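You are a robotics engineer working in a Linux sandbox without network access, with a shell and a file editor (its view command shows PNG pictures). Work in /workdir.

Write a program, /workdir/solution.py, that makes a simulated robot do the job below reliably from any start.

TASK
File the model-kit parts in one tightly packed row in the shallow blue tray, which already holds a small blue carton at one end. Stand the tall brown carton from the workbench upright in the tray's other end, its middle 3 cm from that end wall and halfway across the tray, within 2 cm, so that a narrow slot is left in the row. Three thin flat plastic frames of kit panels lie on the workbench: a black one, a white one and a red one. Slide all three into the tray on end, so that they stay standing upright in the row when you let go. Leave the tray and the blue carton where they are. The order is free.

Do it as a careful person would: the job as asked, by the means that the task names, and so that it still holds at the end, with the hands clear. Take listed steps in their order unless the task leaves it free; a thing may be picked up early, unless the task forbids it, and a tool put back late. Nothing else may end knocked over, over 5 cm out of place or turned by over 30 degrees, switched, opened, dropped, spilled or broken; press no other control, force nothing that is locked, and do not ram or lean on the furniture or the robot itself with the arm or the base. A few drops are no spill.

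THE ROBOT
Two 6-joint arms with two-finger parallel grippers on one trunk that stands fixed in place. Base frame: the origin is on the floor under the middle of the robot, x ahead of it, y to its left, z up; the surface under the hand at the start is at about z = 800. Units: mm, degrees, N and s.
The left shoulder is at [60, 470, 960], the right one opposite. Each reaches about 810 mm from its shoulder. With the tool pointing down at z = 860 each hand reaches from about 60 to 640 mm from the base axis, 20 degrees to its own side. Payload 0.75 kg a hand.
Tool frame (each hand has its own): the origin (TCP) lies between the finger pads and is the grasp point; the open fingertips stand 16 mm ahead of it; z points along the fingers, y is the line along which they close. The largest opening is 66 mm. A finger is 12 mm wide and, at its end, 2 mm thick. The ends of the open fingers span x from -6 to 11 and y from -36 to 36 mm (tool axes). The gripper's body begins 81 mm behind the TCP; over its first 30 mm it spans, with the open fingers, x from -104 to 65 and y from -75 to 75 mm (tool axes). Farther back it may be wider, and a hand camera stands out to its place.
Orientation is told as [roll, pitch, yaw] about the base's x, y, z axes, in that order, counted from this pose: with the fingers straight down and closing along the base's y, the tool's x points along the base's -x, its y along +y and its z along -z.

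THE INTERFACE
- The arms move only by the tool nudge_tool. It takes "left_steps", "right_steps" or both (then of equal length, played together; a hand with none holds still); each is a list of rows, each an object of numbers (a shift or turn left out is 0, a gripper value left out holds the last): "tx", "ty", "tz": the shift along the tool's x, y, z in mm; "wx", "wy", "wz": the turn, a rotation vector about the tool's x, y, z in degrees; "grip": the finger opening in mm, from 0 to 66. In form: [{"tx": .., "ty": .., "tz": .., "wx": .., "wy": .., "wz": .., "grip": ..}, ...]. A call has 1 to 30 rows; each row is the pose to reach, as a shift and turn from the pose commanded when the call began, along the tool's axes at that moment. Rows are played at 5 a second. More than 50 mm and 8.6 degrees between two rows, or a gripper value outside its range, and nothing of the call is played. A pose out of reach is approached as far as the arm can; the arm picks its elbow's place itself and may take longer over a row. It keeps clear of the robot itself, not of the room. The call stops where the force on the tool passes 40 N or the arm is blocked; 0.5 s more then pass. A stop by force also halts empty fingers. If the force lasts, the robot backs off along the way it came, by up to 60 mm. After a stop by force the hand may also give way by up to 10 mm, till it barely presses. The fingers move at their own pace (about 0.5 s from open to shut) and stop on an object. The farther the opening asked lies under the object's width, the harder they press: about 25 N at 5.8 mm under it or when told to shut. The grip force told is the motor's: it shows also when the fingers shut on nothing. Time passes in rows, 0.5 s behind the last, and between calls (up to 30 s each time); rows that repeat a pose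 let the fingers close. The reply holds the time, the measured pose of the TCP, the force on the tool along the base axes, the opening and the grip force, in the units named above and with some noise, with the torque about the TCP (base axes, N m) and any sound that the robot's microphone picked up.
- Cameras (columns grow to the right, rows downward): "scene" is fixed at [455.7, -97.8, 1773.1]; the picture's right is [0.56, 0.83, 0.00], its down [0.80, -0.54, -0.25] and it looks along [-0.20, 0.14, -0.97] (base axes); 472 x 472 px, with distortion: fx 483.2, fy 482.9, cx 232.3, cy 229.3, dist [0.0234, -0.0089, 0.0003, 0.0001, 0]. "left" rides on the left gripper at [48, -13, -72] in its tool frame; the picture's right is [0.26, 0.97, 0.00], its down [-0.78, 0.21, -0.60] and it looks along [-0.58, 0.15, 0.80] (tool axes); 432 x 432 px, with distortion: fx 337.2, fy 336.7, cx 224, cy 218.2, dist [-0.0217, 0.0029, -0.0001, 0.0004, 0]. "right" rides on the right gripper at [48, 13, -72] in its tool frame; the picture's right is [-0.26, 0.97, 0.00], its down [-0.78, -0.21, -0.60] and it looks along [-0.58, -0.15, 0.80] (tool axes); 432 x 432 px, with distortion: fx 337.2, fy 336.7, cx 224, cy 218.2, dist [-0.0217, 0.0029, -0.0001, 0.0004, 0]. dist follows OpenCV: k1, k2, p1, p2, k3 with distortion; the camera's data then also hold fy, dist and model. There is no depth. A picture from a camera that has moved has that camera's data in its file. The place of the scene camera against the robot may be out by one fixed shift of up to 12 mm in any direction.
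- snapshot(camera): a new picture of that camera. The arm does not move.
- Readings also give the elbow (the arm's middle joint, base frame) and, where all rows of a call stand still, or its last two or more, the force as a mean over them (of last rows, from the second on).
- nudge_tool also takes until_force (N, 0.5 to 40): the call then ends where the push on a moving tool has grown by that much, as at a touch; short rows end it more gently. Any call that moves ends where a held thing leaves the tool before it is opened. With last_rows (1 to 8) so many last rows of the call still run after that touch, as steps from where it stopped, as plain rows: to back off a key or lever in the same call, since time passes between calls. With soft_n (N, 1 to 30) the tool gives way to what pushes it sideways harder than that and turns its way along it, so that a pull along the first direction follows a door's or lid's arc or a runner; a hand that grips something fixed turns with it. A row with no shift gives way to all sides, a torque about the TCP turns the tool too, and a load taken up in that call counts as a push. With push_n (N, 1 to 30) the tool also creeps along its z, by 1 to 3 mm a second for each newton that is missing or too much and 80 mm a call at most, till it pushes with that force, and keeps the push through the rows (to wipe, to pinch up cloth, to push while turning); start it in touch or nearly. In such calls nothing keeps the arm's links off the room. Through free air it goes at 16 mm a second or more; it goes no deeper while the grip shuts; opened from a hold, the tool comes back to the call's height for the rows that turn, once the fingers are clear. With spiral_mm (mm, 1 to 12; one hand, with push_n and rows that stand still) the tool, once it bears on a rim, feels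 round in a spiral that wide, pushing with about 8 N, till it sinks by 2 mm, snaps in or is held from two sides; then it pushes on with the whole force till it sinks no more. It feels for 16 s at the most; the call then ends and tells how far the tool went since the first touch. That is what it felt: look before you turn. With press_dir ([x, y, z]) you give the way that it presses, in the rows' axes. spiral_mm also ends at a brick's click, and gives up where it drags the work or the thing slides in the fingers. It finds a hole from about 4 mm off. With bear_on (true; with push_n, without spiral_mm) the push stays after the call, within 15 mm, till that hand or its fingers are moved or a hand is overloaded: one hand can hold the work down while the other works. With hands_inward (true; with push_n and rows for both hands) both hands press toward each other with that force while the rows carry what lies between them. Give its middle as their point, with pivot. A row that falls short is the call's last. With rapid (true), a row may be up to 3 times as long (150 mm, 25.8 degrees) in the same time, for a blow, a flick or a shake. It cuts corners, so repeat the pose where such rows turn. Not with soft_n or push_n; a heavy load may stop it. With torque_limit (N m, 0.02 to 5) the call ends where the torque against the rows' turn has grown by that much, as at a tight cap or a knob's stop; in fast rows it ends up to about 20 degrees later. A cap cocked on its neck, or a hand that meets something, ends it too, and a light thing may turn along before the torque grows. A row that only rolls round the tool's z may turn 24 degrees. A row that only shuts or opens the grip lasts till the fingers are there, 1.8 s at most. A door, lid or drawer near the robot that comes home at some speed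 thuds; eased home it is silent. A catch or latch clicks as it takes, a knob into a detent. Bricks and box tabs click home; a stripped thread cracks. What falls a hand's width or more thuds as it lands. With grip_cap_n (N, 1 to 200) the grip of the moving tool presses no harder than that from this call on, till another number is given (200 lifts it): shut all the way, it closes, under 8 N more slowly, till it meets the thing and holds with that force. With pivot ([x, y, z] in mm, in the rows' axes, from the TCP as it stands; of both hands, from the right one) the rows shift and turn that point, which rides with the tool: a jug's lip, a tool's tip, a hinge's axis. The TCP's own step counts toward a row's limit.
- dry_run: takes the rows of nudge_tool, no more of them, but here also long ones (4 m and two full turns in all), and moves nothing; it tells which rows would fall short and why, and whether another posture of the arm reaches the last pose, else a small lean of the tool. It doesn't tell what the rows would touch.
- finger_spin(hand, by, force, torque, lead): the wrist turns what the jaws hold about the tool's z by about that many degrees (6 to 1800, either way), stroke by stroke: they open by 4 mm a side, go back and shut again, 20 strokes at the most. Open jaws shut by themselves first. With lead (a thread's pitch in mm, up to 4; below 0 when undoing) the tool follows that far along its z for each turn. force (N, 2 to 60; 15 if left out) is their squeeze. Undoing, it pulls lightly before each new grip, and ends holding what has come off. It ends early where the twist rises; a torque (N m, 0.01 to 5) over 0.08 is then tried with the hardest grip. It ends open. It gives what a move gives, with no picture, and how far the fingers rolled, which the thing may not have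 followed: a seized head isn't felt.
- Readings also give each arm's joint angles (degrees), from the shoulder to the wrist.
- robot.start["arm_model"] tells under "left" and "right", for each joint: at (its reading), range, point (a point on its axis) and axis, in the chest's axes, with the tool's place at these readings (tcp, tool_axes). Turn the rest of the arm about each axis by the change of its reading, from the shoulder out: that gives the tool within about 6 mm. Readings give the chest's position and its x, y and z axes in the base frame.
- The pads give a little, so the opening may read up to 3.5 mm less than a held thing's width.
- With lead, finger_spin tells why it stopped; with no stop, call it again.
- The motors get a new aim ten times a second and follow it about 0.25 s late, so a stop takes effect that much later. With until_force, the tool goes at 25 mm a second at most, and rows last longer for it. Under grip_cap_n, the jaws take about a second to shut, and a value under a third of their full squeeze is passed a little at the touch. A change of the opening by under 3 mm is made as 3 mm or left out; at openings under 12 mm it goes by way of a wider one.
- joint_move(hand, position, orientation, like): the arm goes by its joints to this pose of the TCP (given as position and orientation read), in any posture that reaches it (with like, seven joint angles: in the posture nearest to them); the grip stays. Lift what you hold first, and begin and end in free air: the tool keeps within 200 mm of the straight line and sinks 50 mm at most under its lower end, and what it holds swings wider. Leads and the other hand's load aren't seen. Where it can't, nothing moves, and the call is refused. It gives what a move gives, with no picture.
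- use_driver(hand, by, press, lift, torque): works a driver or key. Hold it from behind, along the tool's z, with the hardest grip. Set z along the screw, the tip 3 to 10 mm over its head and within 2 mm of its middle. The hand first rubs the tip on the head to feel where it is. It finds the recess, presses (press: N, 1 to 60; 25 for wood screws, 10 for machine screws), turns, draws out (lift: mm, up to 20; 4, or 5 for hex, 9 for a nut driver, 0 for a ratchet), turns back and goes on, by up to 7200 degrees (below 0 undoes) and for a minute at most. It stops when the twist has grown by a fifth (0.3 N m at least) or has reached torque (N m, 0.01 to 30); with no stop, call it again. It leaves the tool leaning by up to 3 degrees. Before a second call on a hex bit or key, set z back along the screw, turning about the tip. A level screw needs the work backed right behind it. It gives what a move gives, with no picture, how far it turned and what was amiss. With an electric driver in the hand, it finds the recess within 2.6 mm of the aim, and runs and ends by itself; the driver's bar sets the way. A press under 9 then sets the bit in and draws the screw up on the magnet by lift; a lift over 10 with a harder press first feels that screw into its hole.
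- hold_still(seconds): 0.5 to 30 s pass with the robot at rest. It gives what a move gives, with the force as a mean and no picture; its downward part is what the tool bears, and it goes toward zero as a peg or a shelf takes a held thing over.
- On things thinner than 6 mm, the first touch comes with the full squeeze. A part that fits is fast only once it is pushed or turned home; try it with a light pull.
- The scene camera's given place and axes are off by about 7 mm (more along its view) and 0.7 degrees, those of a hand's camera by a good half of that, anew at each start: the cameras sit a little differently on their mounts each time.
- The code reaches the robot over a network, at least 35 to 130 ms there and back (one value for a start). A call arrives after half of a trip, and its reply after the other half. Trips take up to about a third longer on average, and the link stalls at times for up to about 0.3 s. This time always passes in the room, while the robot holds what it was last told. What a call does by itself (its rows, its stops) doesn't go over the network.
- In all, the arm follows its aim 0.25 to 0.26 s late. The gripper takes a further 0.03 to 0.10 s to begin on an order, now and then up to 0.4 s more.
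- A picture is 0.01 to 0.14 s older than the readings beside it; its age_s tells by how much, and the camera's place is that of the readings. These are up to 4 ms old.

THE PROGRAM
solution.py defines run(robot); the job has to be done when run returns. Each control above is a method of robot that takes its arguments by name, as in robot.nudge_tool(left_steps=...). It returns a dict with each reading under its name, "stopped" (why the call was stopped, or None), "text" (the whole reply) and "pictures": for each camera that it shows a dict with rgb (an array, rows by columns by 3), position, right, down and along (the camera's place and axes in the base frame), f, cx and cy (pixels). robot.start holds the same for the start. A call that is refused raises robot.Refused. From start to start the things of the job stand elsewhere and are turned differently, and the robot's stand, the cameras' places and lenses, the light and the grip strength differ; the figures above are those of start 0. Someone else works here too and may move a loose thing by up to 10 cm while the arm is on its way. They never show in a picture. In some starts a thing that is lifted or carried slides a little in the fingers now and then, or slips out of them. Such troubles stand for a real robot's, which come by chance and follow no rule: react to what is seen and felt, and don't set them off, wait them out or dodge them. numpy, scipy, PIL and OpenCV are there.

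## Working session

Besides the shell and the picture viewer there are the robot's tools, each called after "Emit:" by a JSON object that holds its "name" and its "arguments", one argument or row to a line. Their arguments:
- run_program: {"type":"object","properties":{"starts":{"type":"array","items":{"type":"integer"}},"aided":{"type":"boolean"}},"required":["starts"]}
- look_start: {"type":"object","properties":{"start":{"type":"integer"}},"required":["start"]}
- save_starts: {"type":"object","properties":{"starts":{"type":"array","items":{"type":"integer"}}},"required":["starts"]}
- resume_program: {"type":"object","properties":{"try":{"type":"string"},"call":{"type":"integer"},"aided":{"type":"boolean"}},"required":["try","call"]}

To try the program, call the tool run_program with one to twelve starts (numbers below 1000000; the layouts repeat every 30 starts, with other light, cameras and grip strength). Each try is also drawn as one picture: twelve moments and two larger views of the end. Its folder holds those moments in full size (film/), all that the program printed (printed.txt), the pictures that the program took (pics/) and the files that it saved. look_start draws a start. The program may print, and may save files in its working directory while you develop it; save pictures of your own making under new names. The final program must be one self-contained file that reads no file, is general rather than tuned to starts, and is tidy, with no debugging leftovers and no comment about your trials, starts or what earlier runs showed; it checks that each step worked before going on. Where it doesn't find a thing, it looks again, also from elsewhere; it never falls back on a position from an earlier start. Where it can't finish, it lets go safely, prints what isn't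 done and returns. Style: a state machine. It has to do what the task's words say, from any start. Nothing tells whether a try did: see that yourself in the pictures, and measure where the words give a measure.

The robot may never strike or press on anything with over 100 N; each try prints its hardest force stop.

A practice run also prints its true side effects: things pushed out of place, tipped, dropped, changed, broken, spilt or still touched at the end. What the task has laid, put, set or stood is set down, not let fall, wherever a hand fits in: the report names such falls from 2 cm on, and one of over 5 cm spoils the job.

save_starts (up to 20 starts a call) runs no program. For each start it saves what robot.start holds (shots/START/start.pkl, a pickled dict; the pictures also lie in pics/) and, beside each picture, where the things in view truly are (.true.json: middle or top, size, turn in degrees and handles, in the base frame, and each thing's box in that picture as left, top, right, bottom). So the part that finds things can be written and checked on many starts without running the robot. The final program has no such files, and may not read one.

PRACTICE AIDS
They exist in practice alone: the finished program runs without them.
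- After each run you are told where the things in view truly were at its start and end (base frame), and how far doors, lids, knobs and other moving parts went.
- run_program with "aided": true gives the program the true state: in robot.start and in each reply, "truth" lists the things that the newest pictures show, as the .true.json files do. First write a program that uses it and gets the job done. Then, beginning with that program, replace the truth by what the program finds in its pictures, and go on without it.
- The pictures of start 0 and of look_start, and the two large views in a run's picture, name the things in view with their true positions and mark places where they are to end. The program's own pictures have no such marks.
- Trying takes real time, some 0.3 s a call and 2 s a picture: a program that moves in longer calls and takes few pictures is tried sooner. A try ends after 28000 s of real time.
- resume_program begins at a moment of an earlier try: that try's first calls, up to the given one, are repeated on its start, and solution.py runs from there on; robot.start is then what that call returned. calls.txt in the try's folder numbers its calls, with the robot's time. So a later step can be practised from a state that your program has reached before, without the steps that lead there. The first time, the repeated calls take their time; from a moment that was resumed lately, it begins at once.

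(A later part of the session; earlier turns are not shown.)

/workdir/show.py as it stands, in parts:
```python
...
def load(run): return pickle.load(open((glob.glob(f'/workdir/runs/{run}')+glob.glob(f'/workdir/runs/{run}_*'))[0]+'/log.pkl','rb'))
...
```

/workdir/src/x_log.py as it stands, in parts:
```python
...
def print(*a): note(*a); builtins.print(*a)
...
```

```bash
cd /workdir && ls runs | grep 036; for r in $(ls runs | grep '^036'); do echo "== $r"; python3 show.py $r | grep -E "filed|CHECK_ROW:" | cut -c1-200; done; cat show.py
```

```text
036_start0
036_start1
036_start20
036_start23
036_start4
036_start7
036_start8
036_start9
== 036_start0
#29 c151 <blue 0.93 0.80> | [1.4 1.1 -1.1] <black 0.67 0.99> <black 0.51 0.98> <black 0.49 0.97> <black 0.41 0.94> <black 0.38 0.53> <black 0.28 0.55> <black 0.26 0.51> <black 0.27 0.38> <black 0.19 0
#38 c186 <blue 0.85 0.82> | [1.4 6.6 0.9] <white 0.48 0.92> <white 0.51 0.82> <white 0.47 0.81> <white 0.40 0.79> <white 0.37 0.88> <white 0.35 0.83> <white 0.38 0.79> <white 0.48 0.83> <white 0.86 1.
#53 c266 <blue 0.90 0.91> | [1. 5.5 0.9] <white 0.79 0.73> <white 0.65 0.74> <white 0.56 0.41> <white 0.46 0.46> <white 0.44 0.47> <white 0.33 0.43> <white 0.36 0.23> <white 0.30 0.30> <white 0.27 0.3
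#75 c381 <blue 0.93 0.77> | [1. 1.7 -0.4] <red 0.74 0.97> <red 0.63 0.94> <red 0.59 0.58> <red 0.42 0.50> <red 0.38 0.48> <red 0.39 0.32> <red 0.40 0.27> <red 0.29 0.32> <red 0.29 0.31> <red 0.30 0.12
== 036_start1
#31 c160 <blue 0.91 0.81> | [1.5 0.2 0.7] <black 0.88 0.94> <black 0.85 0.95> <black 0.70 0.98> <black 0.61 0.83> <black 0.43 0.54> <black 0.36 0.53> <black 0.36 0.47> <black 0.34 0.43> <black 0.30 0.
#45 c225 <blue 0.86 0.88> | [0.5 4.3 1.7] <white 0.68 0.96> <white 0.67 0.96> <white 0.53 0.88> <white 0.63 0.86> <white 0.59 0.87> <white 0.71 0.99> <white 0.52 0.84> <white 0.55 0.94> <white 0.86 1.
#60 c301 <blue 0.89 0.95> | [0.6 2.9 1.5] <white 0.93 0.61> <white 0.81 0.61> <white 0.83 0.43> <white 0.50 0.57> <white 0.50 0.57> <white 0.43 0.50> <white 0.45 0.44> <white 0.37 0.40> <white 0.34 0.
#81 c416 <blue 0.83 0.96> | [0.9 2.8 6.8] <red 0.63 0.91> <red 0.67 0.62> <red 0.61 0.56> <red 0.48 0.44> <red 0.47 0.48> <red 0.45 0.35> <red 0.37 0.31> <red 0.37 0.32> <red 0.32 0.33> <red 0.40 0.22
== 036_start20
#29 c155 <blue 0.93 0.81> | [0.7 -0.1 0.3] <black 0.86 0.94> <black 0.78 0.95> <black 0.68 0.90> <black 0.58 0.90> <black 0.43 0.54> <black 0.36 0.49> <black 0.34 0.48> <black 0.29 0.39> <black 0.29 0
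#50 c263 <blue 0.93 0.80> | [0.4 -0. 0.6] <white 0.93 0.54> <white 0.86 0.55> <white 0.57 0.36> <white 0.50 0.39> <white 0.51 0.37> <white 0.49 0.38> <white 0.42 0.31> <white 0.33 0.34> <white 0.34 0.
#65 c336 <blue 0.92 0.76> | [0.3 0.9 0.6] <red 0.39 0.72> <red 0.42 0.80> <red 0.42 0.79> <red 0.40 0.73> <red 0.40 0.76> <red 0.44 0.75> <red 0.44 0.71> <red 0.37 0.60> <red 0.36 0.63> <red 0.48 0.48
#80 c415 <blue 0.93 0.79> | [-0.2 0.4 0.3] <red 0.83 0.97> <red 0.74 0.86> <red 0.62 0.57> <red 0.51 0.45> <red 0.47 0.45> <red 0.43 0.40> <red 0.37 0.22> <red 0.33 0.33> <red 0.31 0.33> <red 0.29 0.2
== 036_start23
#28 c146 <blue 0.93 0.78> | [0.2 0.3 -1.1] <black 0.79 0.92> <black 0.60 0.94> <black 0.60 0.87> <black 0.45 0.83> <black 0.39 0.53> <black 0.32 0.50> <black 0.29 0.49> <black 0.28 0.35> <black 0.23 0
#42 c212 <blue 0.90 0.82> | [0.2 2.3 -0.5] <white 0.37 0.74> <white 0.29 0.80> <white 0.58 0.80> <white 0.45 0.77> <white 0.44 0.77> <white 0.34 0.78> <white 0.32 0.78> <white 0.34 0.66> <white 0.32 0
#57 c295 <blue 0.91 0.76> | [0.1 0.2 -0.6] <white 0.75 0.60> <white 0.73 0.61> <white 0.61 0.32> <white 0.53 0.24> <white 0.33 0.42> <white 0.42 0.42> <white 0.31 0.27> <white 0.29 0.33> <white 0.29 0
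#80 c421 <blue 0.94 0.80> | [0. 1. -0.5] <red 0.62 0.97> <red 0.55 0.93> <red 0.60 0.57> <red 0.40 0.50> <red 0.41 0.50> <red 0.37 0.26> <red 0.40 0.27> <red 0.29 0.31> <red 0.27 0.30> <red 0.33 0.16>
== 036_start4
#34 c174 <blue 0.92 0.81> | [1.5 1. -0.4] <black 0.77 1.00> <black 0.64 1.00> <black 0.71 0.96> <black 0.58 0.94> <black 0.43 0.54> <black 0.34 0.54> <black 0.35 0.51> <black 0.30 0.40> <black 0.32 0.
#60 c297 <blue 0.90 0.93> | [1.1 6.5 1.1] <white 0.73 0.68> <white 0.78 0.41> <white 0.55 0.31> <white 0.58 0.30> <white 0.46 0.48> <white 0.44 0.39> <white 0.36 0.36> <white 0.38 0.35> <white 0.31 0.
#76 c379 <blue 0.92 0.76> | [1. 1.3 0. ] <red 0.72 0.97> <red 0.68 0.91> <red 0.54 0.52> <red 0.50 0.41> <red 0.47 0.52> <red 0.43 0.41> <red 0.44 0.28> <red 0.33 0.20> <red 0.32 0.30> <red 0.37 0.19>
== 036_start7
#32 c163 <blue 0.94 0.76> | [0.5 0.9 -0.2] <red 0.69 0.83> <red 0.60 0.81> <red 0.59 0.73> <red 0.51 0.71> <red 0.44 0.56> <red 0.34 0.49> <red 0.28 0.39> <red 0.33 0.35> <red 0.35 0.35> <red 0.28 0.2
#49 c248 <blue 0.93 0.76> | [0.7 1.7 0.5] <black 0.62 0.86> <black 0.54 0.83> <black 0.45 0.69> <black 0.44 0.60> <black 0.32 0.51> <black 0.31 0.40> <black 0.33 0.35> <black 0.27 0.32> <black 0.25 0.
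#63 c313 <blue 0.88 0.78> | [0.8 3.2 1.1] <white 0.68 0.85> <white 0.59 0.89> <white 0.67 0.86> <white 0.58 0.84> <white 0.52 0.93> <white 0.78 0.90> <white 0.78 0.90> <white 0.72 0.98> <white 0.81 0.
#80 c403 <blue 0.89 0.89> | [1.2 4.6 1.1] <white 0.81 0.56> <white 0.72 0.55> <white 0.61 0.24> <white 0.45 0.38> <white 0.48 0.38> <white 0.37 0.25> <white 0.43 0.19> <white 0.35 0.29> <white 0.34 0.
== 036_start8
#52 c261 <blue 0.91 0.81> | [0.5 -0. -0.4] <black 0.61 0.91> <black 0.76 0.94> <black 0.67 0.90> <black 0.50 0.70> <black 0.42 0.48> <black 0.42 0.49> <black 0.25 0.34> <black 0.26 0.34> <black 0.29 0
#73 c370 <blue 0.92 0.94> | [0.4 3.8 0.6] <white 0.75 0.60> <white 0.75 0.34> <white 0.48 0.33> <white 0.48 0.36> <white 0.45 0.42> <white 0.35 0.37> <white 0.40 0.30> <white 0.37 0.27> <white 0.29 0.
#89 c452 <blue 0.92 0.80> | [0.5 0.4 -0.3] <red 0.79 0.96> <red 0.67 0.88> <red 0.63 0.58> <red 0.49 0.52> <red 0.49 0.52> <red 0.46 0.36> <red 0.39 0.26> <red 0.33 0.33> <red 0.28 0.29> <red 0.31 0.2
== 036_start9
#33 c173 <blue 0.91 0.80> | [1.1 0.9 0. ] <black 0.83 0.98> <black 0.72 0.97> <black 0.66 0.94> <black 0.54 0.90> <black 0.43 0.57> <black 0.34 0.51> <black 0.35 0.52> <black 0.31 0.39> <black 0.32 0.
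#47 c238 <blue 0.85 0.88> | [0.9 4.9 1.2] <white 0.63 0.95> <white 0.62 0.99> <white 0.50 0.86> <white 0.59 0.84> <white 0.60 0.85> <white 0.72 0.99> <white 0.46 0.86> <white 0.85 1.00> <white 0.85 1.
#62 c317 <blue 0.87 0.94> | [1. 4.7 0.9] <white 0.87 0.57> <white 0.73 0.56> <white 0.54 0.37> <white 0.58 0.29> <white 0.47 0.50> <white 0.39 0.44> <white 0.38 0.28> <white 0.37 0.32> <white 0.30 0.3
#84 c426 <blue 0.92 0.81> | [0.7 0.8 -0.1] <red 0.77 0.97> <red 0.77 0.94> <red 0.50 0.33> <red 0.50 0.44> <red 0.44 0.46> <red 0.51 0.42> <red 0.29 0.23> <red 0.32 0.32> <red 0.28 0.31> <red 0.28 0.2
from dev import *
def shp(n): return globals()[n] if isinstance(n,str) else Shape(n,4,clear_of_round_corners)
def load(run): return pickle.load(open((glob.glob(f'/workdir/runs/{run}')+glob.glob(f'/workdir/runs/{run}_*'))[0]+'/log.pkl','rb'))
def mkview(e):
    v=View(e[1]['picture'],e[2])
    if e[1]['mask']: v.mask_fingers(e[2]@e[1]['mask'][0],e[1]['mask'][1])
    return v
def pics(L):
    P=[]
    for e in L:
        if e[0]=='call' and e[1]=='snapshot': P.append([e[3]['pictures'][e[2]['camera']],[],e[4],e[3].get('truth')])
        if e[0]=='fit':
            for p in P:
                if p[0] is e[1]['picture']: p[1].append(e)
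    return P
def text(L,fits=True):
    k=-1; out=[]; cur=''; n=0; scene=False
    for e in L:
        if e[0]=='call' and e[1]=='snapshot':
            out.append(cur); k+=1; n=e[4]; cur=f'#{k} c{n}'; scene=e[2]['camera']=='scene'
        if e[0]=='call' and e[3].get('stopped'): cur+=f' STOP {e[4]} {e[3]["stopped"]}'
        if e[0]=='note': cur+=' | '+e[1]
        if e[0]=='fit' and fits and not scene: cur+=f' <{e[4]} {e[10]:.2f} {e[11]:.2f}>'
    import re
    return [re.sub(r'\s+',' ',o).replace('[ ','[').replace('STATE ','') for o in out+[cur]]
if __name__=='__main__':
    L=load(sys.argv[1])
    if len(sys.argv)==2: print('\n'.join(text(L)))
    elif sys.argv[2][0]=='t': print('\n'.join(eval('text(L)[1:]['+sys.argv[2][1:]+']')))
    else:
        P=pics(L); ims=[]; ids=eval('np.r_['+sys.argv[2]+']'); sc=float(sys.argv[3]) if len(sys.argv)>3 else 1
        for i in ids[ids<len(P)]:
            p,fs,n,_=P[i]
            if fs:
                v=mkview(fs[-1]); last={(str(e[3]),e[4]):e for e in fs}; fs=list(last.values())
                im=draw(v,[(shp(e[3]),v.T@inv(e[2])@e[9]) for e in fs],sc,f'#{i} '+' '.join('%.2f'%e[10] for e in fs))
            else: im=draw(View(p),[],sc,f'#{i}')
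            ims.append(cv2.resize(im,(int(432*sc),)*2))
        mont(ims,min(len(ims),int(4.4/sc)),'/workdir/m1.png')
```

```bash
cd /workdir && cat > t_filed.py <<'E'
from show import *
import os,re
for r in sorted(os.listdir('runs')):
    if not r.startswith(sys.argv[1]) or not os.path.exists(f'runs/{r}/log.pkl'): continue
    L=load(r); print('==',r)
    truth=None; colour=None
    for e in L:
        if e[0]=='call' and e[3].get('truth'): truth=e[3]['truth']
        if e[0]=='fit': colour=e[4]
        if e[0]=='note' and (e[1].startswith('filed') or e[1].startswith('CHECK_ROW')):
            print('  ',colour,re.sub(r'\s+',' ',e[1]))
E
python3 t_filed.py 036
```

```text
== 036_start0
   black filed [-0.4 10. 3.3 -0.6 -0.2 -0. ] 0.67 0.99
   white filed [ 9.5 -14. 73. -1.7 0.1 -2.3] 0.87 1.00
   white CHECK_ROW: the white frame does not stand in the slot
   white filed [-0.3 4.4 3.6 -0.5 0.1 -0.1] 0.79 0.73
   red filed [-0.5 2.1 4.4 -0.5 0.2 -0.4] 0.74 0.97
== 036_start1
   black filed [ 0.7 9.8 4.9 -0.5 0.2 -0.2] 0.88 0.94
   white filed [ 0.4 -10.1 73.9 -2.9 -0. -0.4] 0.85 1.00
   white CHECK_ROW: the white frame does not stand in the slot
   white filed [-1.5 6.1 4.1 -0.5 0.1 -0. ] 0.93 0.61
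   red filed [-1.3 3.3 3.6 0.3 -0. -0.2] 0.63 0.91
== 036_start20
   black filed [ 2.2 10.3 4.5 -0.3 0. 0.2] 0.86 0.94
   white filed [ 1.9 7. 5.5 0.7 -0.1 0.2] 0.93 0.54
   red filed [ 1.8 -21.7 95.1 -89.8 0.5 -0.5] 0.93 0.99
   red CHECK_ROW: the red frame does not stand in the slot
   red filed [ 3.2 2.7 3.6 -0.5 0.3 0.1] 0.83 0.97
== 036_start23
   black filed [ 0.5 10.6 3.8 -0.8 -0. -0. ] 0.79 0.92
   white filed [ -0.9 -20.8 94.9 -90.7 -0.7 0.6] 0.91 0.92
   white CHECK_ROW: the white frame does not stand in the slot
   white filed [ 1.2 2.5 2.9 0.8 0.2 -0.1] 0.75 0.60
   red filed [ 0.2 2.7 4. -0.3 0. -0.1] 0.62 0.97
== 036_start4
   black filed [-0.5 9.7 4. -0.4 0. 0.1] 0.77 1.00
   white filed [-1.2 5.5 4.4 -0.5 -0. 0.2] 0.73 0.68
   red filed [ 6.8 1.8 5.1 -0.1 0.3 -0. ] 0.72 0.97
== 036_start7
   red filed [ 5.5 7.9 4.8 -0.5 0.2 0.1] 0.69 0.83
   black filed [ 5.1 6.2 4.6 0.2 0.1 -0.1] 0.62 0.86
   white filed [ 4.7 -8.4 73.5 0.4 0. -0.3] 0.81 0.97
   white CHECK_ROW: the white frame does not stand in the slot
   white filed [ 4.1 3.6 5. 0.5 -0.1 0.2] 0.81 0.56
== 036_start8
   black filed [ 1.4 2.3 6.5 1. 0.1 -0.1] 0.76 0.94
   white filed [ 2.2 4.1 3.6 -1.2 0. 0. ] 0.75 0.60
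   red filed [ 5.1 3.3 3.5 0. 0.2 -0. ] 0.79 0.96
== 036_start9
   black filed [ 0.2 9.7 4.6 -0.7 0.1 -0. ] 0.83 0.98
   white filed [ -0. -10.2 73.7 -2.5 -0. -0.2] 0.85 1.00
   white CHECK_ROW: the white frame does not stand in the slot
   white filed [-0.2 5.2 3.1 -0.6 0.2 -0.2] 0.87 0.57
   red filed [-0.3 0.6 7.9 0.3 0.1 0.2] 0.77 0.94
```

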